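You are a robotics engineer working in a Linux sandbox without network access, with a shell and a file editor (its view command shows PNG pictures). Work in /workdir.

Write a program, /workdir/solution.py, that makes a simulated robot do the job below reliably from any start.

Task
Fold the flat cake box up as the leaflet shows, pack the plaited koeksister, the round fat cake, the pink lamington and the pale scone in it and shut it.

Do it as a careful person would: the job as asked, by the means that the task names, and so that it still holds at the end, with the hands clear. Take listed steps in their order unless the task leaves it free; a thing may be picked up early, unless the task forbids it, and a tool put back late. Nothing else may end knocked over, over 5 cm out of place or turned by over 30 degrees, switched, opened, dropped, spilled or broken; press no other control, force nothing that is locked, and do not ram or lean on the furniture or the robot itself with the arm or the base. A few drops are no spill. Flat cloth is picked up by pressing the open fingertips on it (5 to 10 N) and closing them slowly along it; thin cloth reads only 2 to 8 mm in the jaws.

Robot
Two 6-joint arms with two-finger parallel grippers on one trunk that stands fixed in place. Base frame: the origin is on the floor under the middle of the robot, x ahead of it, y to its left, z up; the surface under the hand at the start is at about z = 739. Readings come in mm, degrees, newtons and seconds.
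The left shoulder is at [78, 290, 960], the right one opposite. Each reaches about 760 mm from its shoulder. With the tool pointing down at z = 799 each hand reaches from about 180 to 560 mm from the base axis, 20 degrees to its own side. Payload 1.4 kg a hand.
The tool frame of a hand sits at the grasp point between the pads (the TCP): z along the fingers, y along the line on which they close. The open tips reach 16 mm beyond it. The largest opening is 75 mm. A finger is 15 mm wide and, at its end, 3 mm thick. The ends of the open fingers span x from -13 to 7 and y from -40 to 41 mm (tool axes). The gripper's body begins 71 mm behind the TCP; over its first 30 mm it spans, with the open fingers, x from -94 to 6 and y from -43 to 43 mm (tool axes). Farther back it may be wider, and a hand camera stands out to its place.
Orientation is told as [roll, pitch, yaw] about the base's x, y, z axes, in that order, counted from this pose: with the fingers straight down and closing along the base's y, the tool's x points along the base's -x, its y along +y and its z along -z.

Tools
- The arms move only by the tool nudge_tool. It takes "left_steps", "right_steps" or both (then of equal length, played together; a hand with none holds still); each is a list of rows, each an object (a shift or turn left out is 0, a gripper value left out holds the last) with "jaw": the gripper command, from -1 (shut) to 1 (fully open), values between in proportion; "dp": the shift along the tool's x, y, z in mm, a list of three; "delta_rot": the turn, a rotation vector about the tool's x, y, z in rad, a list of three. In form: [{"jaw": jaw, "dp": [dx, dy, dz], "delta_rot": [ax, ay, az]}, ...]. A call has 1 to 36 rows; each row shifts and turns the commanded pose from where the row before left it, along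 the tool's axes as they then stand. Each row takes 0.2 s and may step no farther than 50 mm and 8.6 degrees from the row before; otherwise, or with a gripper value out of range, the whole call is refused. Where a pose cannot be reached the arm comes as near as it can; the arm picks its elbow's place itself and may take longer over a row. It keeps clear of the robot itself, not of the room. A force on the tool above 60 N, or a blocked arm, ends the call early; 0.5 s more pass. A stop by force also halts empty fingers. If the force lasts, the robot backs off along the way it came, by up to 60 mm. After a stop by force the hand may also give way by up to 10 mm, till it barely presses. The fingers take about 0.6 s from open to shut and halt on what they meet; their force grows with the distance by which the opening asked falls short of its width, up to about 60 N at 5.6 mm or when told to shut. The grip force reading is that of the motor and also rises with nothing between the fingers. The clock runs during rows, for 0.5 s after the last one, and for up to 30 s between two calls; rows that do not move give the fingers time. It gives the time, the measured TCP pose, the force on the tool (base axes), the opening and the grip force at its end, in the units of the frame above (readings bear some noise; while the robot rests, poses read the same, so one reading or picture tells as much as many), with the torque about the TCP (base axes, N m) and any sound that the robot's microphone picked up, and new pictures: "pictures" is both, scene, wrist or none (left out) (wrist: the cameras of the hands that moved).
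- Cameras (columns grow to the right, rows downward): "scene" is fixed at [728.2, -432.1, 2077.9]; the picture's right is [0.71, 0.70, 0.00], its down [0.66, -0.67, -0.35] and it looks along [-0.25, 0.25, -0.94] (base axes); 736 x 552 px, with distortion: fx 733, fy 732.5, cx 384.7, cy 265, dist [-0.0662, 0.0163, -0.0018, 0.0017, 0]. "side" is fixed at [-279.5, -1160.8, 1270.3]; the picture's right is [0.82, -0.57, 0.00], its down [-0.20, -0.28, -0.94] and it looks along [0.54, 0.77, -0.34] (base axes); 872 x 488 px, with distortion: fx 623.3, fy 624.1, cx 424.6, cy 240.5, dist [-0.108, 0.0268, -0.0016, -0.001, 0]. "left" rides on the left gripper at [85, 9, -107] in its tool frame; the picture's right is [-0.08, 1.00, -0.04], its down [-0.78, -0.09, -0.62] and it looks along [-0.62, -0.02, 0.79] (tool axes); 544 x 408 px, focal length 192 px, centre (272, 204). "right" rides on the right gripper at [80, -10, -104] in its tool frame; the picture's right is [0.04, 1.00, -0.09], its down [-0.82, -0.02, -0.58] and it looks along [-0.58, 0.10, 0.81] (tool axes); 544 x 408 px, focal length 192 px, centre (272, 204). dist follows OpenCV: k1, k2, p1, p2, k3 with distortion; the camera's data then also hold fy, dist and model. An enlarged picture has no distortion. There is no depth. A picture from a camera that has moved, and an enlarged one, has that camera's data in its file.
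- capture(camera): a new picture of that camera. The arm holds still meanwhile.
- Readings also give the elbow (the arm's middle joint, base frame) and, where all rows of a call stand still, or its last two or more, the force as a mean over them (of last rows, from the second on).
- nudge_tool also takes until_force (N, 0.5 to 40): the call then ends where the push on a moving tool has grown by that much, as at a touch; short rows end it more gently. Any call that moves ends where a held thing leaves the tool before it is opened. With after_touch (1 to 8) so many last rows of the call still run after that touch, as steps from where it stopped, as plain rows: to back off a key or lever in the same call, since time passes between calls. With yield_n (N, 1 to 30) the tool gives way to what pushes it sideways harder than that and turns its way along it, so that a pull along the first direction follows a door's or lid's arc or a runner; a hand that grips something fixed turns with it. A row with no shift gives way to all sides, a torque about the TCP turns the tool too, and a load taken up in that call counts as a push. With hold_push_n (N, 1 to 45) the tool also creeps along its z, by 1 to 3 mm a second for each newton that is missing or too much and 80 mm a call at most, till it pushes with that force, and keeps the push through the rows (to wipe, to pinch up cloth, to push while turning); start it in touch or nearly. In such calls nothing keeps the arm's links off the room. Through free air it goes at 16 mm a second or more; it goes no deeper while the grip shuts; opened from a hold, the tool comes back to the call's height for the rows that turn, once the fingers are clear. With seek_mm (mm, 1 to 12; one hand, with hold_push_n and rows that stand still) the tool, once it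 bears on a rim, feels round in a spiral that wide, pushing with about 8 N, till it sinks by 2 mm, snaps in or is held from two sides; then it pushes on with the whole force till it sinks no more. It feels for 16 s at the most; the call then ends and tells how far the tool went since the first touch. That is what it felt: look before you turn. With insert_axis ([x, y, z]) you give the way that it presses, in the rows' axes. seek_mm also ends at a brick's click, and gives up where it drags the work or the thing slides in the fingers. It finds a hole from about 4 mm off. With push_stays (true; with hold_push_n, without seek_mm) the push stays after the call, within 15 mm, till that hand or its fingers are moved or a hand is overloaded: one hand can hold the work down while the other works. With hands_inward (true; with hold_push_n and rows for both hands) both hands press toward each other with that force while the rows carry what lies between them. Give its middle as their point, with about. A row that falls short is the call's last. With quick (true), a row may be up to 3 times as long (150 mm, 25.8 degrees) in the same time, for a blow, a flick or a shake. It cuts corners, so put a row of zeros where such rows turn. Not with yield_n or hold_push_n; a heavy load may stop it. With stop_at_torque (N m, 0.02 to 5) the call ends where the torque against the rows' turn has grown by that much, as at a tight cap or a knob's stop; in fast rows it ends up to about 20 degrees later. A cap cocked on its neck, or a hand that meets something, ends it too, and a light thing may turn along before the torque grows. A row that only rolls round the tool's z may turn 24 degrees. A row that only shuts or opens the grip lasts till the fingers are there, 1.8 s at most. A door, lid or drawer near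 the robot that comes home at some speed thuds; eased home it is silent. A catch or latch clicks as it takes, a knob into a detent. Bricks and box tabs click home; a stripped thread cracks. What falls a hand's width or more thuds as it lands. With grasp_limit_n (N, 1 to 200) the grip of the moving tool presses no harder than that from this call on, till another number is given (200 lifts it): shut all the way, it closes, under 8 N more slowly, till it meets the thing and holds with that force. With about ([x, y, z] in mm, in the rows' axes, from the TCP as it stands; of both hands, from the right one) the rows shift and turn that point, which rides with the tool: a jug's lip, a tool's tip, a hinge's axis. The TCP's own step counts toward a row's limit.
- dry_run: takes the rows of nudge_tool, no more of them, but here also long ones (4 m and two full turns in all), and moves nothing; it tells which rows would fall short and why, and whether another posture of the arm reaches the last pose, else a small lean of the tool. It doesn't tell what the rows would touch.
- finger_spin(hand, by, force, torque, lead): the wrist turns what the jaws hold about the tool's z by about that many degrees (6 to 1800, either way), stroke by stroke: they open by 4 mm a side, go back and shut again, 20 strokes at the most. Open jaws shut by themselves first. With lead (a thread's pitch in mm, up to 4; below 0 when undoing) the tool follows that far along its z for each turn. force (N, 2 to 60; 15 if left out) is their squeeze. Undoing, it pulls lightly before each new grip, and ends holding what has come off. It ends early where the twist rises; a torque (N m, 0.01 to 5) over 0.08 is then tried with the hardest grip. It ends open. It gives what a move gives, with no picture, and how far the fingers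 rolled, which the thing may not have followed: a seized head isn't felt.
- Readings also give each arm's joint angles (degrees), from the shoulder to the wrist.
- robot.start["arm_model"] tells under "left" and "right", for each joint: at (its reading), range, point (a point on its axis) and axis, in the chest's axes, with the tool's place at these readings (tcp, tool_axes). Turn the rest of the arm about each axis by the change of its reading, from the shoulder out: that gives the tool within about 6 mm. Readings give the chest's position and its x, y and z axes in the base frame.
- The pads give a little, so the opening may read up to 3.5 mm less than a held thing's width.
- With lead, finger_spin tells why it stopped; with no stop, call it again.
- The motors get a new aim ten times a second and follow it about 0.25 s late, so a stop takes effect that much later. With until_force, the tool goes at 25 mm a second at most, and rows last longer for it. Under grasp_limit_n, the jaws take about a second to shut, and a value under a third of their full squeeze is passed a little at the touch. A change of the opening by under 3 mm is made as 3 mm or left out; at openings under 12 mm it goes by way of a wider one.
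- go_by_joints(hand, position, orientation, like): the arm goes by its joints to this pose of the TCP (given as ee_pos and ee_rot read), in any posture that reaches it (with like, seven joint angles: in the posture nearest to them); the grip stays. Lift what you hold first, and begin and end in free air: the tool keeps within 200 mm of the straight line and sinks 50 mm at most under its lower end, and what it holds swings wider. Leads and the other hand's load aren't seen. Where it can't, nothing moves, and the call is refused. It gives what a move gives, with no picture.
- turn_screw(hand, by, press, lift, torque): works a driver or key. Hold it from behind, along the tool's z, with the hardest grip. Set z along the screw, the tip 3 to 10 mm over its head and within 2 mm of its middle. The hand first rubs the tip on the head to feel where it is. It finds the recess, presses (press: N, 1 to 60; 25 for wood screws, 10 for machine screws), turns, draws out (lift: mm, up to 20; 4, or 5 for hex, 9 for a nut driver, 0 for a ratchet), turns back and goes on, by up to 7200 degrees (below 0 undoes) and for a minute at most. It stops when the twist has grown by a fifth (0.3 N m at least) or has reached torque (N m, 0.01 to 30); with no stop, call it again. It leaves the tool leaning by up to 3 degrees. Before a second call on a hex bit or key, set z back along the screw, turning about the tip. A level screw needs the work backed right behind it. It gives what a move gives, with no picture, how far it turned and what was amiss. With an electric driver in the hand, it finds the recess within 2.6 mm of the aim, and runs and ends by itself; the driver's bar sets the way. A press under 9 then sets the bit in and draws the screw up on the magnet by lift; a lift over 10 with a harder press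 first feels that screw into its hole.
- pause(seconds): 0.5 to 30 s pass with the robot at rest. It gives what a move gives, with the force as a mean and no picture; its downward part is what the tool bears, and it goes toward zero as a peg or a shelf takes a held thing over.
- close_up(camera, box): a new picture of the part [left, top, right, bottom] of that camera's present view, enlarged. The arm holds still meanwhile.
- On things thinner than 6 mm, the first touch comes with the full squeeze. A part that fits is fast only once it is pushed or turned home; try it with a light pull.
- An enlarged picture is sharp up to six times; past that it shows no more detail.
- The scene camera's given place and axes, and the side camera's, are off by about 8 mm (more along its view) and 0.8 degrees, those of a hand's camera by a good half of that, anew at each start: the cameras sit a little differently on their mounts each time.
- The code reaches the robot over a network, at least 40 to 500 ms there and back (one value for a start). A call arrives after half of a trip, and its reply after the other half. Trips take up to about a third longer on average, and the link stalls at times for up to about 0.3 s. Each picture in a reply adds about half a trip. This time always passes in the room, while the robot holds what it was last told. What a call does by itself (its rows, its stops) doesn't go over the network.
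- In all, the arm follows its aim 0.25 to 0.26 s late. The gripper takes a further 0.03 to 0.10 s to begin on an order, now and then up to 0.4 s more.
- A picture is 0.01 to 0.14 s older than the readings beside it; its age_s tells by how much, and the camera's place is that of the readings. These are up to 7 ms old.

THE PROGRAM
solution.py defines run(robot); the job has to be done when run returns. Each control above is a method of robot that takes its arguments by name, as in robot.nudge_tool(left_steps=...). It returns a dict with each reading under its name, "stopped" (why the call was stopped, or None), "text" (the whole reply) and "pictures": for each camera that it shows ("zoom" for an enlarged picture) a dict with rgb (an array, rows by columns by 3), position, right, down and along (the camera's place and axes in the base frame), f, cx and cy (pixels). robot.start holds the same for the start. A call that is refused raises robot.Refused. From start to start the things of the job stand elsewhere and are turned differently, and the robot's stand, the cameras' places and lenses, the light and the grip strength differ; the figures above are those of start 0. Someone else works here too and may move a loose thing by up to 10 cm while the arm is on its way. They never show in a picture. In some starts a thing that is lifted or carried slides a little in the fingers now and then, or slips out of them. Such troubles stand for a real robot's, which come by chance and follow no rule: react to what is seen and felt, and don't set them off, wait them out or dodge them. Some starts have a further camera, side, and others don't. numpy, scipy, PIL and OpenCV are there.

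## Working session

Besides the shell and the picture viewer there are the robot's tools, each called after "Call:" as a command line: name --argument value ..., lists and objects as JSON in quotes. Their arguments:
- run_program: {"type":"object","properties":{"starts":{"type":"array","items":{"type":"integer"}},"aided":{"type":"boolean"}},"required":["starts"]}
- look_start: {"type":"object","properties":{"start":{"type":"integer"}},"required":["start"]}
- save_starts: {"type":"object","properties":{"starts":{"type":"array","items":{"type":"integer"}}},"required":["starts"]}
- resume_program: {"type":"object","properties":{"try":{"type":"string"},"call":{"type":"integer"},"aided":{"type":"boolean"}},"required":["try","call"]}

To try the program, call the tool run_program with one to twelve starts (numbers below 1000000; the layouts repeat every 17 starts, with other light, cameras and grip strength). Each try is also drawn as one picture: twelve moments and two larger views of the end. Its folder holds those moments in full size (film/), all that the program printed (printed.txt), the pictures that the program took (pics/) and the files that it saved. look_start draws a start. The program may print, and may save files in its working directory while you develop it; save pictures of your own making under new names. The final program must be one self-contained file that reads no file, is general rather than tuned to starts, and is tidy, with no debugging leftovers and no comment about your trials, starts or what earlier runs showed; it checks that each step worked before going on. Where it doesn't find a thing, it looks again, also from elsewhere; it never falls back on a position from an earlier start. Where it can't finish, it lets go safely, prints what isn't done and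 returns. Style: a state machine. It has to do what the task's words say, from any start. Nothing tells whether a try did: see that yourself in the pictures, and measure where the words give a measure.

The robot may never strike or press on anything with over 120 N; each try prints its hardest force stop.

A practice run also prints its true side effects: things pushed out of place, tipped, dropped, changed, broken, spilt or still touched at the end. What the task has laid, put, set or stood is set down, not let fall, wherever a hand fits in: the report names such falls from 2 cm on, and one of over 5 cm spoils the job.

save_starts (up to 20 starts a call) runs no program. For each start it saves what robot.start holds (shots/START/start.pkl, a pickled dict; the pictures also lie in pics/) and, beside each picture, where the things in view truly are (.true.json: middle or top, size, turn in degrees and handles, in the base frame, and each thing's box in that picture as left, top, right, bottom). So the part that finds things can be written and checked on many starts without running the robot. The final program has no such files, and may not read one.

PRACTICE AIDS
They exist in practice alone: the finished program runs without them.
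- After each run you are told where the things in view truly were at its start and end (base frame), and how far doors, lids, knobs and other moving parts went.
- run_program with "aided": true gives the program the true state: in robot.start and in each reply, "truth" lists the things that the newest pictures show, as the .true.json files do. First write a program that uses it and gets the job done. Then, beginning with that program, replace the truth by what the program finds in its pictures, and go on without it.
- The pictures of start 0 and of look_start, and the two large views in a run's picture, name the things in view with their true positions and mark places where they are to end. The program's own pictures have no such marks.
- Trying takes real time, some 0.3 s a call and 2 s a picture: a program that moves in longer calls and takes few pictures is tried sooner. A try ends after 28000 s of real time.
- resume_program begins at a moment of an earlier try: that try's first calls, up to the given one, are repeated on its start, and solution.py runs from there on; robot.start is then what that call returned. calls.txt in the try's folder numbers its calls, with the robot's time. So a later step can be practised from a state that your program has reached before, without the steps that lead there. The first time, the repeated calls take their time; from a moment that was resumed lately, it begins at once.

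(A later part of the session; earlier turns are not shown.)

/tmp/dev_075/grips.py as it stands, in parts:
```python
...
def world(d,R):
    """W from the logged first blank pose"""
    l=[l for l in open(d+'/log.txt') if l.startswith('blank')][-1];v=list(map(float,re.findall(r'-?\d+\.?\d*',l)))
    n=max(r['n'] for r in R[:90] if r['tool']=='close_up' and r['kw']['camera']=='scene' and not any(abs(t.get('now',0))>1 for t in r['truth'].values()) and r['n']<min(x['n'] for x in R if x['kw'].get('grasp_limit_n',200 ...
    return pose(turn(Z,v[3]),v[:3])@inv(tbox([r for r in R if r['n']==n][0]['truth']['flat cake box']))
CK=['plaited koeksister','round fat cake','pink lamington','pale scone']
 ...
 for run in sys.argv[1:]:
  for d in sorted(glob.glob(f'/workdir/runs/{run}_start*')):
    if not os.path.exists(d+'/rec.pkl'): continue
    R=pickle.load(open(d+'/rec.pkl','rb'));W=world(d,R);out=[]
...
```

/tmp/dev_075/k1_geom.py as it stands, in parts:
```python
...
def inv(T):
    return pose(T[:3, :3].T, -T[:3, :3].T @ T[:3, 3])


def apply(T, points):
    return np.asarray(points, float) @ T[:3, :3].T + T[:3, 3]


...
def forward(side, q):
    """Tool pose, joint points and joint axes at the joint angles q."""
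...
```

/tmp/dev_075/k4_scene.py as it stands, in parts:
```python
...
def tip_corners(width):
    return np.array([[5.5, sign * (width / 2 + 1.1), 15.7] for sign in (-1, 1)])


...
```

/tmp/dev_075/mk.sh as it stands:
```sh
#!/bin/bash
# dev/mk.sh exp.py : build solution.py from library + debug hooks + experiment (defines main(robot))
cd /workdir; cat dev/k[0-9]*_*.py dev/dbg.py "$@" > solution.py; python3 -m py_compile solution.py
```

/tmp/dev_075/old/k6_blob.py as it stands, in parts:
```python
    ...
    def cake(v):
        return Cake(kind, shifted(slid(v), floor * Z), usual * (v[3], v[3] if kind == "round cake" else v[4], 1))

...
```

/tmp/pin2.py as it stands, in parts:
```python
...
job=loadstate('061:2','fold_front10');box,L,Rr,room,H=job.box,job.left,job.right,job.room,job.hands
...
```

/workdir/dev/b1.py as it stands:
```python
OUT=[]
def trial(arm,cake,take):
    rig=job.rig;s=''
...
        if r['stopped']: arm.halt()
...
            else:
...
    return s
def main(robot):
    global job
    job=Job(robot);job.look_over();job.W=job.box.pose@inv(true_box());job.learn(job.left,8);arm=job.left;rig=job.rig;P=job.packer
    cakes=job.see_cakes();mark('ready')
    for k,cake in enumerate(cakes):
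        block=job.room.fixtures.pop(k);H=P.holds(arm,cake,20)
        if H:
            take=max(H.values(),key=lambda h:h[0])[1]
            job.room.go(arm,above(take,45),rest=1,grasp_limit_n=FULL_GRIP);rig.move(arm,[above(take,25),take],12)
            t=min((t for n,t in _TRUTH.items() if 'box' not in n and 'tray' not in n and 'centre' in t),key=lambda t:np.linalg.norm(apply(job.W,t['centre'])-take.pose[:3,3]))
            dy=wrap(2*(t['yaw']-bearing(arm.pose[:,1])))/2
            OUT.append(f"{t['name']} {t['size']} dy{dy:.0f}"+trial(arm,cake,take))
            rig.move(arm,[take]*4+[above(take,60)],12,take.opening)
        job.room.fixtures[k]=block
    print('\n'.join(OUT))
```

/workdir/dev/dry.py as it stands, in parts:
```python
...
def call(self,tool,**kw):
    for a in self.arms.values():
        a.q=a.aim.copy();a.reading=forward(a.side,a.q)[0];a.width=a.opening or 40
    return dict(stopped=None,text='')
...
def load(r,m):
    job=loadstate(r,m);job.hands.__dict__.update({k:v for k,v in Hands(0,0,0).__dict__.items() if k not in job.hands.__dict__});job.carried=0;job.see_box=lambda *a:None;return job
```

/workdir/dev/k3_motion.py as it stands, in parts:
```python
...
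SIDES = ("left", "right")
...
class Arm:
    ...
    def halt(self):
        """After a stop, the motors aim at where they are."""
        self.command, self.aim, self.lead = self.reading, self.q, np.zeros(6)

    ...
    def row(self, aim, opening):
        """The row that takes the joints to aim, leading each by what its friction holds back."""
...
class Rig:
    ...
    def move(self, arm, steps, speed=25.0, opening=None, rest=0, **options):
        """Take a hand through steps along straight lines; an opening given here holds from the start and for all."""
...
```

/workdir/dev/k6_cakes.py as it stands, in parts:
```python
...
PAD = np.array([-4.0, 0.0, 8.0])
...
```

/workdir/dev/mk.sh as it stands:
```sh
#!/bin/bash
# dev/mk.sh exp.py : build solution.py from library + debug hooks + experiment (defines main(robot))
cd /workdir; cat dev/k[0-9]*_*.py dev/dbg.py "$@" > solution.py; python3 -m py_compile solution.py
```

Call:
run_program --starts '[104,113,3]' --aided true

```text
start 104: the program ran to its end; ended at 313 s after 123 calls; force stops 0; side effects: none; picture: runs/077_start104/film.png
truly, at the start (base frame, mm): flat cake box middle [440.0, -336.0, 746.0], turned -160.0 degrees; plaited koeksister middle [653.0, 31.0, 758.0], turned -113.0 degrees; flat cake box inside top [441.0, -338.0, 748.0], turned -160.0 degrees; round fat cake middle [463.0, 109.0, 762.0], turned -59.0 degrees; pink lamington middle [546.0, 112.0, 761.0], turned 124.0 degrees; pale scone middle [577.0, 49.0, 762.0], turned 4.0 degrees; flat cake box inner wall middle [383.0, -182.0, 746.0], turned to -0.0 degrees (shut 90.0, open 0.0); flat cake box right front ear middle [298.0, -274.0, 746.0], turned to -0.0 degrees (shut 90.0, open 0.0); flat cake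 box wall top middle [393.0, -209.0, 746.0], turned to -0.0 degrees (shut 90.0, open 0.0); flat cake box front wall middle [403.0, -236.0, 746.0], turned to -0.0 degrees (shut 90.0, open 0.0); flat cake box right side middle [335.0, -375.0, 746.0], turned to 0.0 degrees (shut 90.0, open 0.0); flat cake box left front ear middle [508.0, -197.0, 746.0], turned to -0.0 degrees (shut 90.0, open 0.0); flat cake box left side middle [545.0, -298.0, 746.0], turned to 0.0 degrees (shut 90.0, open 0.0); flat cake box right back ear middle [372.0, -475.0, 746.0], turned to 0.0 degrees (shut 90.0, open 0.0); flat cake box back wall middle [477.0, -437.0, 746.0], turned to -0.0 degrees (shut 90.0, open 0.0); flat cake box left back ear middle [582.0, -398.0, 746.0], turned to 0.0 degrees (shut 90.0, open 0.0)
truly, at the end (base frame, mm): flat cake box middle [440.0, -336.0, 746.0], turned -160.0 degrees; plaited koeksister middle [656.0, 37.0, 758.0], turned -113.0 degrees; flat cake box inside top [441.0, -338.0, 748.0], turned -160.0 degrees; round fat cake middle [462.0, 112.0, 762.0], turned -60.0 degrees; pink lamington middle [546.0, 114.0, 761.0], turned 121.0 degrees; pale scone middle [582.0, 60.0, 762.0], turned 2.0 degrees; enamel cake tray middle [565.0, 78.0, 751.0], turned 65.0 degrees; flat cake box right front ear middle [298.0, -274.0, 746.0], turned to -0.0 degrees (shut 90.0, open 0.0); flat cake box right side middle [335.0, -375.0, 746.0], turned to 0.0 degrees (shut 90.0, open 0.0); flat cake box left front ear middle [508.0, -197.0, 746.0], turned to -0.0 degrees (shut 90.0, open 0.0); flat cake box front wall middle [403.0, -236.0, 746.0], turned to -0.0 degrees (shut 90.0, open 0.0); flat cake box wall top middle [393.0, -209.0, 746.0], turned to -0.0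 degrees (shut 90.0, open 0.0); flat cake box inner wall middle [383.0, -182.0, 746.0], turned to -0.0 degrees (shut 90.0, open 0.0); flat cake box right back ear middle [372.0, -475.0, 746.0], turned to 0.0 degrees (shut 90.0, open 0.0); flat cake box back wall middle [477.0, -437.0, 746.0], turned to -0.0 degrees (shut 90.0, open 0.0); flat cake box left side middle [545.0, -298.0, 746.0], turned to 0.0 degrees (shut 90.0, open 0.0)
truly, parts that move: flat cake box inner wall turns from 90 (shut) to 0 (open) degrees: -0 at the start, -0 to -0 on the way, -0 at the end; flat cake box right front ear turns from 90 (shut) to 0 (open) degrees: -0 at the start, -0 to -0 on the way, -0 at the end; flat cake box wall top turns from 90 (shut) to 0 (open) degrees: -0 at the start, -0 to -0 on the way, -0 at the end; flat cake box front wall turns from 90 (shut) to 0 (open) degrees: -0 at the start, -0 to -0 on the way, -0 at the end; flat cake box right side turns from 90 (shut) to 0 (open) degrees: 0 at the start, 0 to 0 on the way, 0 at the end; flat cake box left front ear turns from 90 (shut) to 0 (open) degrees: -0 at the start, -0 to -0 on the way, -0 at the end; flat cake box left side turns from 90 (shut) to 0 (open) degrees: 0 at the start, 0 to 0 on the way, 0 at the end; flat cake box right back ear turns from 90 (shut) to 0 (open) degrees: 0 at the start, 0 to 0 on the way, 0 at the end
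pale scone [49.0, 49.0, 26.0] dy-61 | L1:45.5/1.4 L3:40.5/5.8,5.7 | L1:46.5/0.2 L3:41.6/3.4,3.4 | L1:45.8/1.5 L3.5:41.2/4.1,4.1 | L1:45.6/1.5 L3.5:40.7/4.4,4.6 | L1:45.9/1.3 L4:41.4/3.9,3.5 | L1.5:42.8/3.0 L3.5:42.8/2.8,3.0 | L1:46.9/0.5 L2:40.5/4.7 L3.5:40.5/4.8,5.2
round fat cake [52.0, 52.0, 27.0] dy-64 | L1:49.6/0.4 L3:45.9/2.5,2.4 | L1:44.9/2.7 L3:44.9/2.5,2.8 | L1:49.1/0.4 L3.5:45.5/2.3,2.5 | L1:45.5/2.5 L3.5:45.5/2.4,2.2 | L1:45.5/2.4 L4:45.5/2.1,2.5 | L1.5:46.8/2.1 L3.5:42.8/4.7,4.8 | L1:44.9/2.6 L2:44.9/2.7 L3.5:44.9/2.6,3.0
pink lamington [44.0, 38.0, 25.0] dy-85 | L1:36.4/2.5 L3:36.4/2.5,2.6 | L1:36.3/2.9 L3:32.5/4.3,3.9 | L1:35.8/2.1 L3.5:31.4/6.6,6.8 | L1:36.5/2.9 L3.5:36.7/2.9,2.8 | L1:35.8/1.3 L4:31.4/7.0,6.3 | L1.5:35.7/3.0 L3.5:35.8/2.5,3.4 | L1:38.2/2.3 L2:38.2/1.8 L3.5:31.4/6.1,6.2

start 113: the program ran to its end; ended at 337 s after 156 calls; force stops 0; side effects: cake koeksister broken; picture: runs/077_start113/film.png
truly, at the start (base frame, mm): flat cake box middle [319.0, -181.0, 744.0], turned 174.0 degrees; plaited koeksister middle [436.0, 146.0, 757.0], turned -55.0 degrees; flat cake box inside top [319.0, -182.0, 745.0], turned 174.0 degrees; round fat cake middle [459.0, 204.0, 760.0], turned 74.0 degrees; pink lamington middle [543.0, 244.0, 759.0], turned -170.0 degrees; pale scone middle [608.0, 321.0, 760.0], turned -160.0 degrees; flat cake box right front ear middle [218.0, -62.0, 744.0], turned to -0.0 degrees (shut 90.0, open 0.0); flat cake box front wall middle [330.0, -74.0, 744.0], turned to -0.0 degrees (shut 90.0, open 0.0); flat cake box wall top middle [333.0, -45.0, 744.0], turned to -0.0 degrees (shut 90.0, open 0.0); flat cake box inner wall middle [336.0, -17.0, 744.0], turned to -0.0 degrees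 (shut 90.0, open 0.0); flat cake box right side middle [207.0, -169.0, 744.0], turned to -0.0 degrees (shut 90.0, open 0.0); flat cake box left front ear middle [441.0, -85.0, 744.0], turned to -0.0 degrees (shut 90.0, open 0.0); flat cake box left side middle [431.0, -192.0, 744.0], turned to -0.0 degrees (shut 90.0, open 0.0); flat cake box right back ear middle [197.0, -275.0, 744.0], turned to 0.0 degrees (shut 90.0, open 0.0); flat cake box back wall middle [308.0, -287.0, 744.0], turned to -0.0 degrees (shut 90.0, open 0.0); enamel cake tray middle [509.0, 244.0, 748.0], turned -45.0 degrees
truly, at the end (base frame, mm): flat cake box middle [319.0, -181.0, 744.0], turned 174.0 degrees; plaited koeksister middle [440.0, 146.0, 757.0], turned -55.0 degrees; flat cake box inside top [319.0, -182.0, 745.0], turned 174.0 degrees; round fat cake middle [462.0, 205.0, 760.0], turned 70.0 degrees; pink lamington middle [539.0, 243.0, 759.0], turned -170.0 degrees; pale scone middle [609.0, 318.0, 760.0], turned -158.0 degrees; enamel cake tray middle [515.0, 246.0, 748.0], turned -45.0 degrees; flat cake box right side middle [207.0, -169.0, 744.0], turned to -0.0 degrees (shut 90.0, open 0.0); flat cake box back wall middle [308.0, -287.0, 744.0], turned to -0.0 degrees (shut 90.0, open 0.0); flat cake box right back ear middle [197.0, -275.0, 744.0], turned to 0.0 degrees (shut 90.0, open 0.0); flat cake box front wall middle [330.0, -74.0, 744.0], turned to -0.0 degrees (shut 90.0, open 0.0); flat cake box right front ear middle [218.0, -62.0, 744.0], turned to -0.0 degrees (shut 90.0, open 0.0); flat cake box left side middle [431.0, -192.0, 744.0], turned to -0.0 degrees (shut 90.0, open 0.0); flat cake box wall top middle [333.0, -45.0, 744.0], turned to -0.0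 degrees (shut 90.0, open 0.0); flat cake box inner wall middle [336.0, -17.0, 744.0], turned to -0.0 degrees (shut 90.0, open 0.0); flat cake box left back ear middle [420.0, -298.0, 744.0], turned to 0.0 degrees (shut 90.0, open 0.0)
truly, parts that move: flat cake box right front ear turns from 90 (shut) to 0 (open) degrees: -0 at the start, -0 to -0 on the way, -0 at the end; flat cake box front wall turns from 90 (shut) to 0 (open) degrees: -0 at the start, -0 to -0 on the way, -0 at the end; flat cake box wall top turns from 90 (shut) to 0 (open) degrees: -0 at the start, -0 to -0 on the way, -0 at the end; flat cake box inner wall turns from 90 (shut) to 0 (open) degrees: -0 at the start, -0 to -0 on the way, -0 at the end; flat cake box right side turns from 90 (shut) to 0 (open) degrees: -0 at the start, -0 to -0 on the way, -0 at the end; flat cake box left front ear turns from 90 (shut) to 0 (open) degrees: -0 at the start, -0 to -0 on the way, -0 at the end; flat cake box left side turns from 90 (shut) to 0 (open) degrees: -0 at the start, -0 to -0 on the way, -0 at the end; flat cake box right back ear turns from 90 (shut) to 0 (open) degrees: 0 at the start, 0 to 0 on the way, 0 at the end
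plaited koeksister [87.0, 31.0, 22.0] dy90 | L1:29.2/1.5 L3:22.9/10.8,6.6 | L1:26.3/1.4 L3:23.1/6.0,6.6 | L1:26.3/0.5 L3.5:22.5/7.8,7.2 | L1:26.7/1.4 L3.5:22.6/7.2,7.3 | L1:25.7/1.5 L4:20.3/5.3,7.7 | L1.5:23.1/2.4 L3.5:23.1/2.4,2.3 | L1:23.5/1.7 L2:23.5/1.6 L3.5:20.8/6.4,7.4
pink lamington [43.0, 37.0, 26.0] dy0 | L1:40.6/2.2 L3:37.3/5.1,4.6 | L1:40.6/1.7 L3:36.1/7.0,6.5 | L1:40.4/1.3 L3.5:36.3/6.7,7.0 | L1:40.6/1.3 L3.5:36.1/6.7,6.6 | L1:38.1/4.0 L4:38.1/4.1,3.3 | L1.5:40.4/1.3 L3.5:37.3/5.1,5.1 | L1:38.2/3.9 L2:38.2/3.8 L3.5:38.2/3.3,3.7
pale scone [54.0, 54.0, 28.0] dy-32 | L1:47.8/3.7 L3:47.8/3.5,3.9 | L1:48.4/3.1 L3:48.4/3.4,2.9 | L1:49.8/2.4 L3.5:45.5/5.4,5.8 | L1:45.6/5.8 L3.5:45.6/5.9,6.0 | L1:48.2/3.1 L4:48.2/3.2,2.6 | L1.5:48.8/2.7 L3.5:48.8/2.3,2.5 | L1:49.3/2.7 L2:49.3/2.2 L3.5:49.3/2.4,2.1
round fat cake [52.0, 52.0, 27.0] dy-22 | L1:46.7/2.6 L3:46.7/2.0,2.0 | L1:45.2/3.1 L3:45.2/3.1,3.4 | L1:46.8/2.2 L3.5:40.6/4.4,7.9 | L1:45.1/3.7 L3.5:45.1/3.8,3.1 | L1:45.5/3.0 L4:45.5/3.0,3.2 | L1.5:47.1/2.3 L3.5:47.1/2.7,2.3 | L1:49.1/1.1 L2:44.9/4.4 L3.5:44.9/4.1,3.8

start 3: the program ran to its end; ended at 248 s after 122 calls; force stops 0; side effects: none; picture: runs/077_start3/film.png
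truly, at the start (base frame, mm): flat cake box middle [473.0, -204.0, 741.0], turned 153.0 degrees; plaited koeksister middle [720.0, 63.0, 753.0], turned -69.0 degrees; flat cake box inside top [473.0, -206.0, 742.0], turned 153.0 degrees; round fat cake middle [653.0, 80.0, 757.0], turned 106.0 degrees; pink lamington middle [593.0, 143.0, 758.0], turned -46.0 degrees; pale scone middle [519.0, 159.0, 756.0], turned -23.0 degrees; flat cake box right back ear middle [325.0, -249.0, 741.0], turned to 0.0 degrees (shut 90.0, open 0.0); flat cake box right side middle [373.0, -154.0, 741.0], turned to 0.0 degrees (shut 90.0, open 0.0); flat cake box back wall middle [425.0, -300.0, 741.0], turned to -0.0 degrees (shut 90.0, open 0.0); flat cake box right lid wing middle [287.0, -348.0, 741.0], turned to 0.0 degrees (shut 90.0, open 0.0); flat cake box lid middle [379.0, -391.0, 741.0], turned to 0.0 degrees (shut 90.0, open 0.0); flat cake box right front ear middle [422.0, -58.0, 741.0], turned to -0.0 degrees (shut 90.0, open 0.0); flat cake box front wall middle [522.0, -108.0, 741.0], turned to -0.0 degrees (shut 90.0, open 0.0); flat cake box left back ear middle [525.0, -350.0, 741.0], turned to 0.0 degrees (shut 90.0, open 0.0); flat cake box left side middle [574.0, -255.0, 741.0], turned to -0.0 degrees (shut 90.0, open 0.0); flat cake box wall top middle [534.0, -83.0, 741.0], turned to -0.0 degrees (shut 90.0, open 0.0)
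truly, at the end (base frame, mm): flat cake box middle [473.0, -204.0, 741.0], turned 153.0 degrees; plaited koeksister middle [720.0, 63.0, 753.0], turned -69.0 degrees; flat cake box inside top [473.0, -206.0, 742.0], turned 153.0 degrees; round fat cake middle [659.0, 79.0, 757.0], turned 100.0 degrees; pink lamington middle [593.0, 140.0, 758.0], turned -45.0 degrees; pale scone middle [518.0, 158.0, 756.0], turned -23.0 degrees; enamel cake tray middle [614.0, 120.0, 745.0], turned 58.0 degrees; flat cake box inner wall middle [547.0, -57.0, 741.0], turned to -0.0 degrees (shut 90.0, open 0.0); flat cake box right back ear middle [325.0, -249.0, 741.0], turned to 0.0 degrees (shut 90.0, open 0.0); flat cake box wall top middle [534.0, -83.0, 741.0], turned to -0.0 degrees (shut 90.0, open 0.0); flat cake box right side middle [373.0, -154.0, 741.0], turned to 0.0 degrees (shut 90.0, open 0.0); flat cake box front wall middle [522.0, -108.0, 741.0], turned to -0.0 degrees (shut 90.0, open 0.0); flat cake box right lid wing middle [287.0, -348.0, 741.0], turned to 0.0 degrees (shut 90.0, open 0.0); flat cake box left front ear middle [622.0, -159.0, 741.0], turned to -0.0 degrees (shut 90.0, open 0.0); flat cake box back wall middle [425.0, -300.0, 741.0], turned to -0.0 degrees (shut 90.0, open 0.0); flat cake box right front ear middle [422.0, -58.0, 741.0], turned to -0.0 degrees (shut 90.0, open 0.0)
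truly, parts that move: flat cake box right back ear turns from 90 (shut) to 0 (open) degrees: 0 at the start, 0 to 0 on the way, 0 at the end; flat cake box right side turns from 90 (shut) to 0 (open) degrees: 0 at the start, 0 to 0 on the way, 0 at the end; flat cake box back wall turns from 90 (shut) to 0 (open) degrees: -0 at the start, -0 to -0 on the way, -0 at the end; flat cake box right lid wing turns from 90 (shut) to 0 (open) degrees: 0 at the start, 0 to 0 on the way, 0 at the end; flat cake box lid turns from 90 (shut) to 0 (open) degrees: 0 at the start, 0 to 0 on the way, 0 at the end; flat cake box right front ear turns from 90 (shut) to 0 (open) degrees: -0 at the start, -0 to -0 on the way, -0 at the end; flat cake box front wall turns from 90 (shut) to 0 (open) degrees: -0 at the start, -0 to -0 on the way, -0 at the end; flat cake box left back ear turns from 90 (shut) to 0 (open) degrees: 0 at the start, 0 to 0 on the way, 0 at the end
pale scone [48.0, 48.0, 26.0] dy-57 | L1:46.2/0.7 L3:43.8/2.0,2.4 | L1:42.0/3.3 L3:42.0/3.2,3.8 | L1:42.7/2.6 L3.5:42.7/3.0,2.9 | L1:42.0/3.5 L3.5:42.0/3.6,2.8 | L1:43.6/1.9 L4:40.0/4.9,5.3 | L1.5:43.3/2.3 L3.5:43.3/2.1,1.8 | L1:43.8/1.9 L2:43.8/1.9 L3.5:39.8/5.8,5.5
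pink lamington [45.0, 39.0, 28.0] dy89 | L1:34.5/2.4 L3:34.5/3.1,2.8 | L1:36.7/1.3 L3:33.4/3.9,3.7 | L1:36.7/1.6 L3.5:32.3/6.0,5.9 | L1:37.4/1.0 L3.5:32.1/6.2,6.5 | L1:37.4/1.2 L4:32.8/5.2,5.5 | L1.5:37.0/1.6 L3.5:33.7/4.5,4.9 | L1:34.3/3.1 L2:34.3/3.0 L3.5:34.3/3.7,3.7
round fat cake [57.0, 57.0, 27.0] dy16 | L1:48.4/2.4 L3:48.4/2.3,2.3 | L1:49.7/1.1 L3:45.5/4.0,4.1 | L1:49.1/2.2 L3.5:45.1/5.4,5.2 | L1:41.8/7.5 L3.5:40.9/6.4,6.4 | L1:45.1/2.6 L4:45.1/3.0,3.0 | L1.5:46.4/1.7 L3.5:42.5/4.9,4.9 | L1:46.9/1.4 L2:46.9/2.3 L3.5:43.3/4.6,4.2
```

```bash
cd /workdir; python3 - <<'E'
s=open('dev/b1.py').read()
a=s.index('def trial');b=s.index('def main')
s=s[:a]+'''def trial(arm,cake,take):
    rig=job.rig;s=''
    def jaws(ws,**kw):
        r=rig.call('nudge_tool',left_steps=[arm.row(arm.aim,w) for w in ws],**kw)
        if r['stopped']: arm.halt()
        return f" {arm.width:.1f}/{arm.grip:.1f}"+('!' if r['stopped'] else '')
    for L0,L1 in ((200,1.5),(200,1),(8,1.5),(5,2)):
        w=min(75,cake.width+11);rig.move(arm,[],opening=w,rest=4);s+=f' |{L0}'
        while arm.grip<2 and w>cake.width/2:
            if arm.grip>0.7: s+=jaws([w+3.1]*2+[w-1.6]*3);w-=1.6
            else:
                w-=3.1;t=jaws([w]*3,grasp_limit_n=L0)
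                if arm.grip>0.7: s+=f' ({w:.1f})'+t
        s+=f' L{L1}'+jaws([0]*8,grasp_limit_n=L1)
    return s
'''+s[b:]
open('dev/b1.py','w').write(s)
E
dev/mk.sh dev/b1.py
```

```text
(no output)
```

Call:
run_program --starts '[113,10]' --aided true

```text
start 113: the program ran to its end; ended at 279 s after 172 calls; force stops 0; side effects: cake koeksister broken; cake scone broken; picture: runs/078_start113/film.png
truly, at the start (base frame, mm): flat cake box middle [319.0, -181.0, 744.0], turned 174.0 degrees; plaited koeksister middle [436.0, 146.0, 757.0], turned -55.0 degrees; flat cake box inside top [319.0, -182.0, 745.0], turned 174.0 degrees; round fat cake middle [459.0, 204.0, 760.0], turned 74.0 degrees; pink lamington middle [543.0, 244.0, 759.0], turned -170.0 degrees; pale scone middle [608.0, 321.0, 760.0], turned -160.0 degrees; flat cake box right front ear middle [218.0, -62.0, 744.0], turned to -0.0 degrees (shut 90.0, open 0.0); flat cake box front wall middle [330.0, -74.0, 744.0], turned to -0.0 degrees (shut 90.0, open 0.0); flat cake box wall top middle [333.0, -45.0, 744.0], turned to -0.0 degrees (shut 90.0, open 0.0); flat cake box inner wall middle [336.0, -17.0, 744.0], turned to -0.0 degrees (shut 90.0, open 0.0); flat cake box right side middle [207.0, -169.0, 744.0], turned to -0.0 degrees (shut 90.0, open 0.0); flat cake box left front ear middle [441.0, -85.0, 744.0], turned to -0.0 degrees (shut 90.0, open 0.0); flat cake box left side middle [431.0, -192.0, 744.0], turned to -0.0 degrees (shut 90.0, open 0.0); flat cake box right back ear middle [197.0, -275.0, 744.0], turned to 0.0 degrees (shut 90.0, open 0.0); flat cake box back wall middle [308.0, -287.0, 744.0], turned to -0.0 degrees (shut 90.0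, open 0.0); enamel cake tray middle [509.0, 244.0, 748.0], turned -45.0 degrees
truly, at the end (base frame, mm): flat cake box middle [319.0, -181.0, 744.0], turned 174.0 degrees; plaited koeksister middle [434.0, 145.0, 757.0], turned -55.0 degrees; flat cake box inside top [319.0, -182.0, 745.0], turned 174.0 degrees; round fat cake middle [459.0, 203.0, 760.0], turned 74.0 degrees; pink lamington middle [539.0, 243.0, 759.0], turned -170.0 degrees; pale scone middle [607.0, 320.0, 760.0], turned -160.0 degrees; enamel cake tray middle [509.0, 244.0, 748.0], turned -45.0 degrees; flat cake box right side middle [207.0, -169.0, 744.0], turned to -0.0 degrees (shut 90.0, open 0.0); flat cake box back wall middle [308.0, -287.0, 744.0], turned to -0.0 degrees (shut 90.0, open 0.0); flat cake box right back ear middle [197.0, -275.0, 744.0], turned to 0.0 degrees (shut 90.0, open 0.0); flat cake box front wall middle [330.0, -74.0, 744.0], turned to -0.0 degrees (shut 90.0, open 0.0); flat cake box right front ear middle [218.0, -62.0, 744.0], turned to -0.0 degrees (shut 90.0, open 0.0); flat cake box left side middle [431.0, -192.0, 744.0], turned to -0.0 degrees (shut 90.0, open 0.0); flat cake box wall top middle [333.0, -45.0, 744.0], turned to -0.0 degrees (shut 90.0, open 0.0); flat cake box inner wall middle [336.0, -17.0, 744.0], turned to -0.0 degrees (shut 90.0, open 0.0); flat cake box left back ear middle [420.0, -298.0, 744.0], turned to 0.0 degrees (shut 90.0, open 0.0)
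truly, parts that move: flat cake box right front ear turns from 90 (shut) to 0 (open) degrees: -0 at the start, -0 to -0 on the way, -0 at the end; flat cake box front wall turns from 90 (shut) to 0 (open) degrees: -0 at the start, -0 to -0 on the way, -0 at the end; flat cake box wall top turns from 90 (shut) to 0 (open) degrees: -0 at the start, -0 to -0 on the way, -0 at the end; flat cake box inner wall turns from 90 (shut) to 0 (open) degrees: -0 at the start, -0 to -0 on the way, -0 at the end; flat cake box right side turns from 90 (shut) to 0 (open) degrees: -0 at the start, -0 to -0 on the way, -0 at the end; flat cake box left front ear turns from 90 (shut) to 0 (open) degrees: -0 at the start, -0 to -0 on the way, -0 at the end; flat cake box left side turns from 90 (shut) to 0 (open) degrees: -0 at the start, -0 to -0 on the way, -0 at the end; flat cake box right back ear turns from 90 (shut) to 0 (open) degrees: 0 at the start, 0 to 0 on the way, 0 at the end
plaited koeksister [87.0, 31.0, 22.0] dy90 |200 (28.6) 27.7/2.7! L1.5 27.7/2.5 |200 (22.4) 21.6/4.0! L1 21.7/4.2 |8 (25.5) 23.9/1.2 22.4/2.9 L1.5 22.4/3.0 |5 (22.4) 21.4/5.3! L2 21.4/4.9
pink lamington [43.0, 37.0, 26.0] dy-0 |200 (39.4) 39.6/1.8 38.4/3.6 L1.5 38.4/3.8 |200 (42.5) 42.4/1.0 40.7/1.5! 38.4/3.5! L1 38.4/3.9 |8 (39.4) 38.5/3.2! L1.5 38.5/3.0 |5 (39.4) 39.1/2.6! L2 39.1/2.4
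pale scone [54.0, 54.0, 28.0] dy-32 |200 (49.5) 48.8/2.2! L1.5 48.8/2.7 |200 (52.6) 52.8/1.2 51.0/1.6! 49.4/2.7! L1 49.4/2.3 |8 (52.6) 51.6/1.0 50.4/1.6! 49.5/1.4! 47.8/3.7! L1.5 47.8/4.0 |5 (52.6) 51.9/1.0 50.6/1.3! 49.5/0.1! (46.3) 46.0/3.2! L2 44.2/3.2
round fat cake [52.0, 52.0, 27.0] dy-23 |200 (46.4) 45.0/4.0 L1.5 45.0/4.1 |200 (49.5) 47.8/1.8 48.0/1.6! 46.5/2.9 L1 46.5/2.6 |8 (49.5) 48.4/0.9 47.2/1.9 46.3/2.5! L1.5 46.3/2.3 |5 (49.5) 48.0/1.8 47.7/1.9! 45.8/3.0! L2 45.8/2.9

start 10: the program ran to its end; ended at 186 s after 121 calls; force stops 0; side effects: none; picture: runs/078_start10/film.png
truly, at the start (base frame, mm): flat cake box middle [457.0, -255.0, 748.0], turned 174.0 degrees; plaited koeksister middle [677.0, 206.0, 761.0], turned 43.0 degrees; flat cake box inside top [457.0, -256.0, 750.0], turned 174.0 degrees; round fat cake middle [601.0, 217.0, 765.0], turned -177.0 degrees; pink lamington middle [523.0, 229.0, 765.0], turned -86.0 degrees; pale scone middle [431.0, 240.0, 764.0], turned -129.0 degrees; flat cake box right front ear middle [356.0, -137.0, 748.0], turned to -0.0 degrees (shut 90.0, open 0.0); flat cake box right side middle [345.0, -244.0, 748.0], turned to 0.0 degrees (shut 90.0, open 0.0); flat cake box front wall middle [468.0, -148.0, 748.0], turned to -0.0 degrees (shut 90.0, open 0.0); flat cake box wall top middle [471.0, -119.0, 748.0], turned to -0.0 degrees (shut 90.0, open 0.0); flat cake box inner wall middle [473.0, -91.0, 748.0], turned to -0.0 degrees (shut 90.0, open 0.0); flat cake box right back ear middle [335.0, -350.0, 748.0], turned to 0.0 degrees (shut 90.0, open 0.0); flat cake box back wall middle [446.0, -361.0, 748.0], turned to -0.0 degrees (shut 90.0, open 0.0); flat cake box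 left front ear middle [579.0, -159.0, 748.0], turned to -0.0 degrees (shut 90.0, open 0.0); enamel cake tray middle [556.0, 208.0, 753.0], turned 79.0 degrees; flat cake box left side middle [569.0, -266.0, 748.0], turned to 0.0 degrees (shut 90.0, open 0.0)
truly, at the end (base frame, mm): flat cake box middle [457.0, -255.0, 748.0], turned 174.0 degrees; plaited koeksister middle [677.0, 206.0, 761.0], turned 43.0 degrees; flat cake box inside top [457.0, -256.0, 750.0], turned 174.0 degrees; round fat cake middle [601.0, 216.0, 765.0], turned -177.0 degrees; pink lamington middle [524.0, 229.0, 765.0], turned -85.0 degrees; pale scone middle [434.0, 243.0, 764.0], turned -131.0 degrees; enamel cake tray middle [556.0, 208.0, 753.0], turned 79.0 degrees; flat cake box right side middle [345.0, -244.0, 748.0], turned to 0.0 degrees (shut 90.0, open 0.0); flat cake box right back ear middle [335.0, -350.0, 748.0], turned to 0.0 degrees (shut 90.0, open 0.0); flat cake box right front ear middle [356.0, -137.0, 748.0], turned to -0.0 degrees (shut 90.0, open 0.0); flat cake box right lid wing middle [335.0, -456.0, 748.0], turned to 0.0 degrees (shut 90.0, open 0.0); flat cake box inner wall middle [473.0, -91.0, 748.0], turned to -0.0 degrees (shut 90.0, open 0.0); flat cake box back wall middle [446.0, -361.0, 748.0], turned to -0.0 degrees (shut 90.0, open 0.0); flat cake box front wall middle [468.0, -148.0, 748.0], turned to -0.0 degrees (shut 90.0, open 0.0); flat cake box wall top middle [471.0, -119.0, 748.0], turned to -0.0 degrees (shut 90.0, open 0.0); flat cake box lid middle [436.0, -463.0, 748.0], turned to 0.0 degrees (shut 90.0, open 0.0)
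truly, parts that move: flat cake box right front ear turns from 90 (shut) to 0 (open) degrees: -0 at the start, -0 to -0 on the way, -0 at the end; flat cake box right side turns from 90 (shut) to 0 (open) degrees: 0 at the start, 0 to 0 on the way, 0 at the end; flat cake box front wall turns from 90 (shut) to 0 (open) degrees: -0 at the start, -0 to -0 on the way, -0 at the end; flat cake box wall top turns from 90 (shut) to 0 (open) degrees: -0 at the start, -0 to -0 on the way, -0 at the end; flat cake box inner wall turns from 90 (shut) to 0 (open) degrees: -0 at the start, -0 to -0 on the way, -0 at the end; flat cake box right back ear turns from 90 (shut) to 0 (open) degrees: 0 at the start, 0 to 0 on the way, 0 at the end; flat cake box back wall turns from 90 (shut) to 0 (open) degrees: -0 at the start, -0 to -0 on the way, -0 at the end; flat cake box left front ear turns from 90 (shut) to 0 (open) degrees: -0 at the start, -0 to -0 on the way, -0 at the end
round fat cake [51.0, 51.0, 29.0] dy-58 |200 (46.5) 44.8/3.4! L1.5 44.8/3.4 |200 (46.5) 40.5/18.7 L1 41.9/6.6 |8 (46.5) 46.2/1.7! 44.6/2.9! L1.5 44.6/3.2 |5 (46.5) 45.6/2.3 L2 45.6/2.2
pale scone [52.0, 52.0, 27.0] dy-11 |200 (49.5) 48.1/2.2 L1.5 48.1/1.9 |200 (49.5) 49.4/1.0 46.7/2.1! L1 46.7/2.5 |8 (49.5) 48.9/0.9 47.8/2.1! L1.5 47.8/2.1 |5 (49.5) 48.9/1.4 47.8/2.1! L2 47.8/1.7
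pink lamington [48.0, 42.0, 28.0] dy-2 |200 (45.6) 44.3/2.3 L1.5 44.3/2.2 |200 (45.6) 44.3/3.3 L1 44.3/2.7 |8 (45.6) 44.3/3.8 L1.5 44.3/3.0 |5 (45.6) 45.6/2.0 L2 45.6/2.1
```

```bash
cd /workdir
python3 - <<'E'
import re,glob,collections,numpy as np
D=collections.defaultdict(list)
for f in glob.glob('runs/073*/printed.txt'):
    for l in open(f):
        k=l.split()[1] if len(l.split())>1 else ''
        for L,w,g,w2,g2 in re.findall(r'L([\d.]+):([\d.]+)/([\d.]+)!?,([\d.]+)/([\d.]+)',l): D[k,float(L)].append((float(g)+float(g2))/2)
for f in glob.glob('runs/077*/printed.txt'):
    for l in open(f):
        k=l.split()[1] if len(l.split())>1 else ''
        for L,w,g in re.findall(r'\| L([\d.]+):([\d.]+)/([\d.]+)',l): D[k,float(L)].append(float(g))
for k in sorted(D): print(k,len(D[k]),np.sort(D[k]).round(1).tolist())
E
python3 dev/grips.py 074 075 076
```

```text
('fat', 1.0) 27 [0.4, 0.4, 1.0, 1.0, 1.1, 1.1, 1.4, 1.4, 1.4, 1.5, 1.8, 2.2, 2.2, 2.4, 2.4, 2.5, 2.5, 2.6, 2.6, 2.6, 2.6, 2.6, 2.7, 3.0, 3.1, 3.7, 7.5]
('fat', 1.5) 3 [1.7, 2.1, 2.3]
('fat', 2.0) 12 [1.5, 1.6, 1.9, 2.0, 2.0, 2.4, 2.5, 2.6, 2.6, 3.7, 4.3, 4.4]
('fat', 3.0) 6 [2.1, 2.2, 2.2, 2.6, 3.5, 4.0]
('koeksister', 1.0) 12 [0.2, 0.5, 0.8, 1.0, 1.2, 1.4, 1.4, 1.5, 1.5, 1.5, 1.7, 2.0]
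('koeksister', 1.5) 1 [2.4]
('koeksister', 2.0) 8 [1.9, 2.3, 2.4, 2.6, 3.0, 4.0, 4.4, 4.5]
('koeksister', 3.0) 4 [2.2, 2.4, 2.6, 2.8]
('lamington', 1.0) 27 [0.6, 0.6, 0.7, 1.0, 1.2, 1.2, 1.3, 1.3, 1.3, 1.3, 1.3, 1.4, 1.6, 1.7, 1.7, 2.1, 2.2, 2.3, 2.4, 2.5, 2.6, 2.9, 2.9, 3.1, 3.9, 4.0, 4.2]
('lamington', 1.5) 3 [1.3, 1.6, 3.0]
('lamington', 2.0) 12 [1.7, 1.7, 1.9, 2.0, 2.7, 2.8, 3.3, 3.4, 3.6, 3.8, 3.9, 4.0]
('lamington', 3.0) 6 [2.0, 2.4, 2.6, 2.7, 3.2, 3.6]
('scone', 1.0) 27 [0.2, 0.5, 0.6, 0.7, 0.7, 1.2, 1.3, 1.4, 1.4, 1.5, 1.5, 1.5, 1.9, 1.9, 2.4, 2.6, 2.7, 2.8, 3.0, 3.1, 3.1, 3.2, 3.3, 3.5, 3.6, 3.7, 5.8]
('scone', 1.5) 3 [2.3, 2.7, 3.0]
('scone', 2.0) 12 [1.2, 2.0, 2.1, 2.3, 2.6, 2.6, 2.8, 3.3, 3.8, 4.2, 4.5, 6.3]
('scone', 3.0) 6 [2.0, 2.2, 2.2, 3.2, 3.9, 4.0]
074_start10 f +2,-1 w46 g3 | s +2,-0 w46 g4 | l -9,-3 w42 g5 | k -3,-4 w30 g2
074_start1020 s +1,+0 w43 g4 | f -3,+1 w50 g4 | l -4,-4 w46 g4 | k -0,-4 w30 g3
074_start14 f +0,-5 w46 g3 | s -4,-5 w43 g4 | l -4,-4 w40 g2 | k -7,-4 w29 g3
074_start15 s -4,-3 w42 g3 | f +2,+1 w48 g3 | l -3,-4 w43 g4 | k -7,-2 w26 g3 LOST[26, 0, 0, 0] | k -1,-4 w25 g7
074_start16 s -2,-6 w44 g3 | f -1,+2 w46 g2 | l -7,-4 w42 g2 | k -6,-3 w25 g5
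074_start3 s -2,-2 w40 g5 | f +0,-8 w47 g2 | l -1,+4 w33 g5 | k -3,-4 w28 g4
074_start4321 s -3,+0 w45 g2 | f -1,-4 w51 g2 LOST[51, 38, 26, 14] | f -1,-1 w51 g2 | l -1,+0 w38 g3 | k -0,-3 w30 g3
074_start55555 
074_start6 f -5,-7 w42 g7 | l -6,-10 w48 g6 | s -4,+1 w47 g5 | k +1,-3 w32 g3
074_start7 f -0,+0 w46 g3 | l -3,+1 w40 g3 | k -1,-0 w25 g7 | s +1,+2 w44 g3 LOST[44, 26, 14, 0] | s +5,-2 w43 g2
075_start102 s +4,-5 w46 g2 | f +6,-3 w48 g4 | f +6,-1 w50 g2 | l +4,+2 w35 g6 | k -1,-3 w29 g3
075_start103 s -2,-1 w46 g3 | k -4,-1 w29 g2 | l +0,-6 w46 g3 | f -4,+4 w46 g2
075_start104 
075_start107 l -2,-2 w43 g2 | k -13,-6 w31 g5 | s -1,+0 w43 g4 | f -3,+5 w51 g2
075_start108 f -3,-1 w44 g3 | l +4,-5 w40 g4 LOST[40, 40, 12, 0]
075_start109 s +3,-4 w46 g3 | f +3,-1 w47 g2 | l -1,-3 w45 g3 | k -0,-3 w26 g5
075_start114 l -8,-7 w42 g3 | k -5,-4 w26 g5 | f -3,-0 w49 g3 | s -5,-3 w44 g4
075_start118 s +1,-4 w43 g4 | f -0,+0 w46 g3 | l -4,-1 w39 g4 | k -2,-3 w24 g6
075_start55555 s -0,-1 w41 g3 | f +1,+1 w46 g2 | l -2,-0 w35 g6 | k -3,-2 w26 g2
076_start102 s +5,-6 w46 g2 | f +1,-4 w49 g3 | l -2,+2 w42 g4 | k -2,-3 w29 g3
076_start104 s -1,-1 w44 g3 | f -1,+2 w45 g3 | l -0,-3 w38 g4 | k -0,-10 w22 g7
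076_start105 s +2,-2 w42 g6 | f +1,-3 w50 g3 | l +3,+1 w36 g3 | k -2,-5 w30 g3
076_start106 s +9,+1 w45 g3 | f +3,+0 w51 g2 | l +4,+0 w40 g3 | k +1,-1 w26 g6
076_start108 f -0,-3 w45 g3 | l -2,+3 w43 g4 | s -3,-1 w46 g2 | k -2,-3 w31 g2
076_start110 f -1,-7 w44 g3 | s +1,-1 w42 g5 | l -4,-1 w42 g6 | k -2,-4 w28 g2
076_start111 f -4,-2 w43 g4 | s -1,-0 w47 g4 | l -4,+0 w43 g3 | k -5,-3 w29 g4
076_start112 f +3,+2 w46 g3 | s +0,+1 w47 g4 | l -0,+3 w43 g5 | k +1,-2 w30 g3
076_start113 s +7,-6 w50 g3 LOST[50, 36, 21, 8] | s +6,-7 w52 g2 LOST[52, 52, 23, 11] | s +3,-8 w49 g3 | f -4,-6 w43 g4 | l +3,-1 w38 g4 | k +0,-2 w28 g2
076_start115 f -5,-1 w49 g4 | s +1,+1 w41 g4 | l -2,-1 w44 g3 | k +3,-2 w27 g3
```

```bash
cd /workdir; cat > /tmp/g2.py <<'E'
__name__='x'
exec(open('/workdir/dev/grips.py').read())
A=[]
for run in ('074','075','076'):
  for d in sorted(glob.glob(f'/workdir/runs/{run}_start*')):
    if not os.path.exists(d+'/rec.pkl'): continue
    R=pickle.load(open(d+'/rec.pkl','rb'));W=world(d,R);out=[]
    for i,r in enumerate(R):
        if r['kw'].get('grasp_limit_n')==3:
            h=min(SIDES,key=lambda h:r['arms'][h]['width']);a=R[i-2]['arms'][h]
            k,p=min(((k,apply(inv(a['pose'])@W,r['truth'][k]['centre'])-PAD) for k in CK),key=lambda x:np.linalg.norm(x[1]))
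            t=r['truth'][k];floor=apply(W,t['centre'])[2]-t['size'][2]/2
            lag=forward(h,a['q'])[0][2,3]-forward(h,a['aim'])[0][2,3]
            tip=apply(a['pose'],tip_corners(a['width']))[:,2].min()-floor
            moved=np.linalg.norm(np.subtract(R[i-2]['truth'][k]['centre'],R[i-4]['truth'][k]['centre']))
            out.append(f"{k.split()[1][0]}{h[0]} {tip:.0f}/{lag:+.1f}"+(f' m{moved:.0f}' if moved>1.5 else ''));A.append((tip,lag))
    print(d[14:],' | '.join(out))
A=np.array(A);print(A.mean(0),A.std(0))
E
python3 /tmp/g2.py
```

```text
074_start10 fl 4/+0.5 | sl 4/+0.2 | ll 5/+1.3 m4 | kl 5/+1.1
074_start1020 sl 6/+2.4 | fl 3/-0.5 | ll 4/+0.9 | kl 4/+0.3
074_start14 fl 7/+2.3 | sl 5/+1.3 | ll 4/-1.2 | kl 2/-2.7
074_start15 sl 1/-2.3 | fl 3/-1.4 | ll 2/-1.8 | kl 3/-0.8 | kl 4/-0.7
074_start16 sl 4/-0.8 | fl 4/-0.6 | ll 3/-0.8 | kl 3/-1.5
074_start3 sl 6/+2.4 | fl 6/+1.5 | ll 4/+0.2 | kl 5/+1.2
074_start4321 sl 4/-0.4 | fl 3/-0.9 | fl 2/-1.8 | ll 3/-0.6 | kl 6/+1.4
074_start55555 
074_start6 fl 4/+0.5 | ll 3/-0.9 | sl 3/-0.6 | kl 4/+0.2
074_start7 fl 4/+0.3 | ll 4/+0.1 | kl 4/+0.2 | sl 6/+1.4 | sl 5/+1.4
075_start102 sl 2/-0.6 | fl 3/-0.5 | fl 2/-0.4 | ll 2/-0.8 | kl 4/+0.0
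075_start103 sl 3/-0.2 | kl 4/-0.4 | ll 2/-2.0 | fr -1/-4.0
075_start104 
075_start107 ll 3/+0.1 | kl 3/-0.5 | sr -0/-3.8 | fr 0/-2.9
075_start108 fl 4/+0.5 | ll 5/+0.9
075_start109 sl 3/-1.2 | fl 5/+0.8 | ll 5/+1.4 | kl 4/+0.0
075_start114 ll 3/-1.3 | kl 3/-0.9 | fl 4/+0.1 | sl 6/+1.7
075_start118 sl 3/-1.0 | fl 3/-1.1 | ll 3/-1.3 | kl 4/-1.1
075_start55555 sl 2/-0.7 | fl 3/-1.7 | ll 2/-1.7 | kl 4/-0.3
076_start102 sl 3/-0.4 | fl 4/+0.4 | ll 4/+1.0 | kl 4/-0.2
076_start104 sl 4/+1.0 | fl 2/-2.1 | ll 4/+0.1 | kr 3/-0.1
076_start105 sl 2/-1.5 | fl 2/-2.2 | ll 4/+0.3 | kl 5/+0.4
076_start106 sl 3/-0.1 | fl 3/-0.6 | ll 2/-0.9 | kl 1/-2.5
076_start108 fl 3/-1.0 | ll 2/-1.4 | sl 4/-0.3 | kl 4/-0.3
076_start110 fl 5/+0.4 | sl 5/+0.0 | ll 5/+0.0 | kl 6/+1.7
076_start111 fl 2/-0.9 | sl 4/+0.8 | ll 3/+0.4 | kl 5/+1.2
076_start112 fl 4/+0.1 | sl 3/-0.5 | ll 3/-0.7 | kl 4/-0.3
076_start113 sl 5/+0.5 | sl 4/-0.5 | sl 6/-0.6 | fl 4/+0.3 | ll 3/-1.2 | kl 3/-1.0
076_start115 fl 4/-0.7 | sl 3/-1.2 | ll 3/-0.9 | kl 4/+0.3
[ 3.51 -0.31] [1.35 1.18]
```

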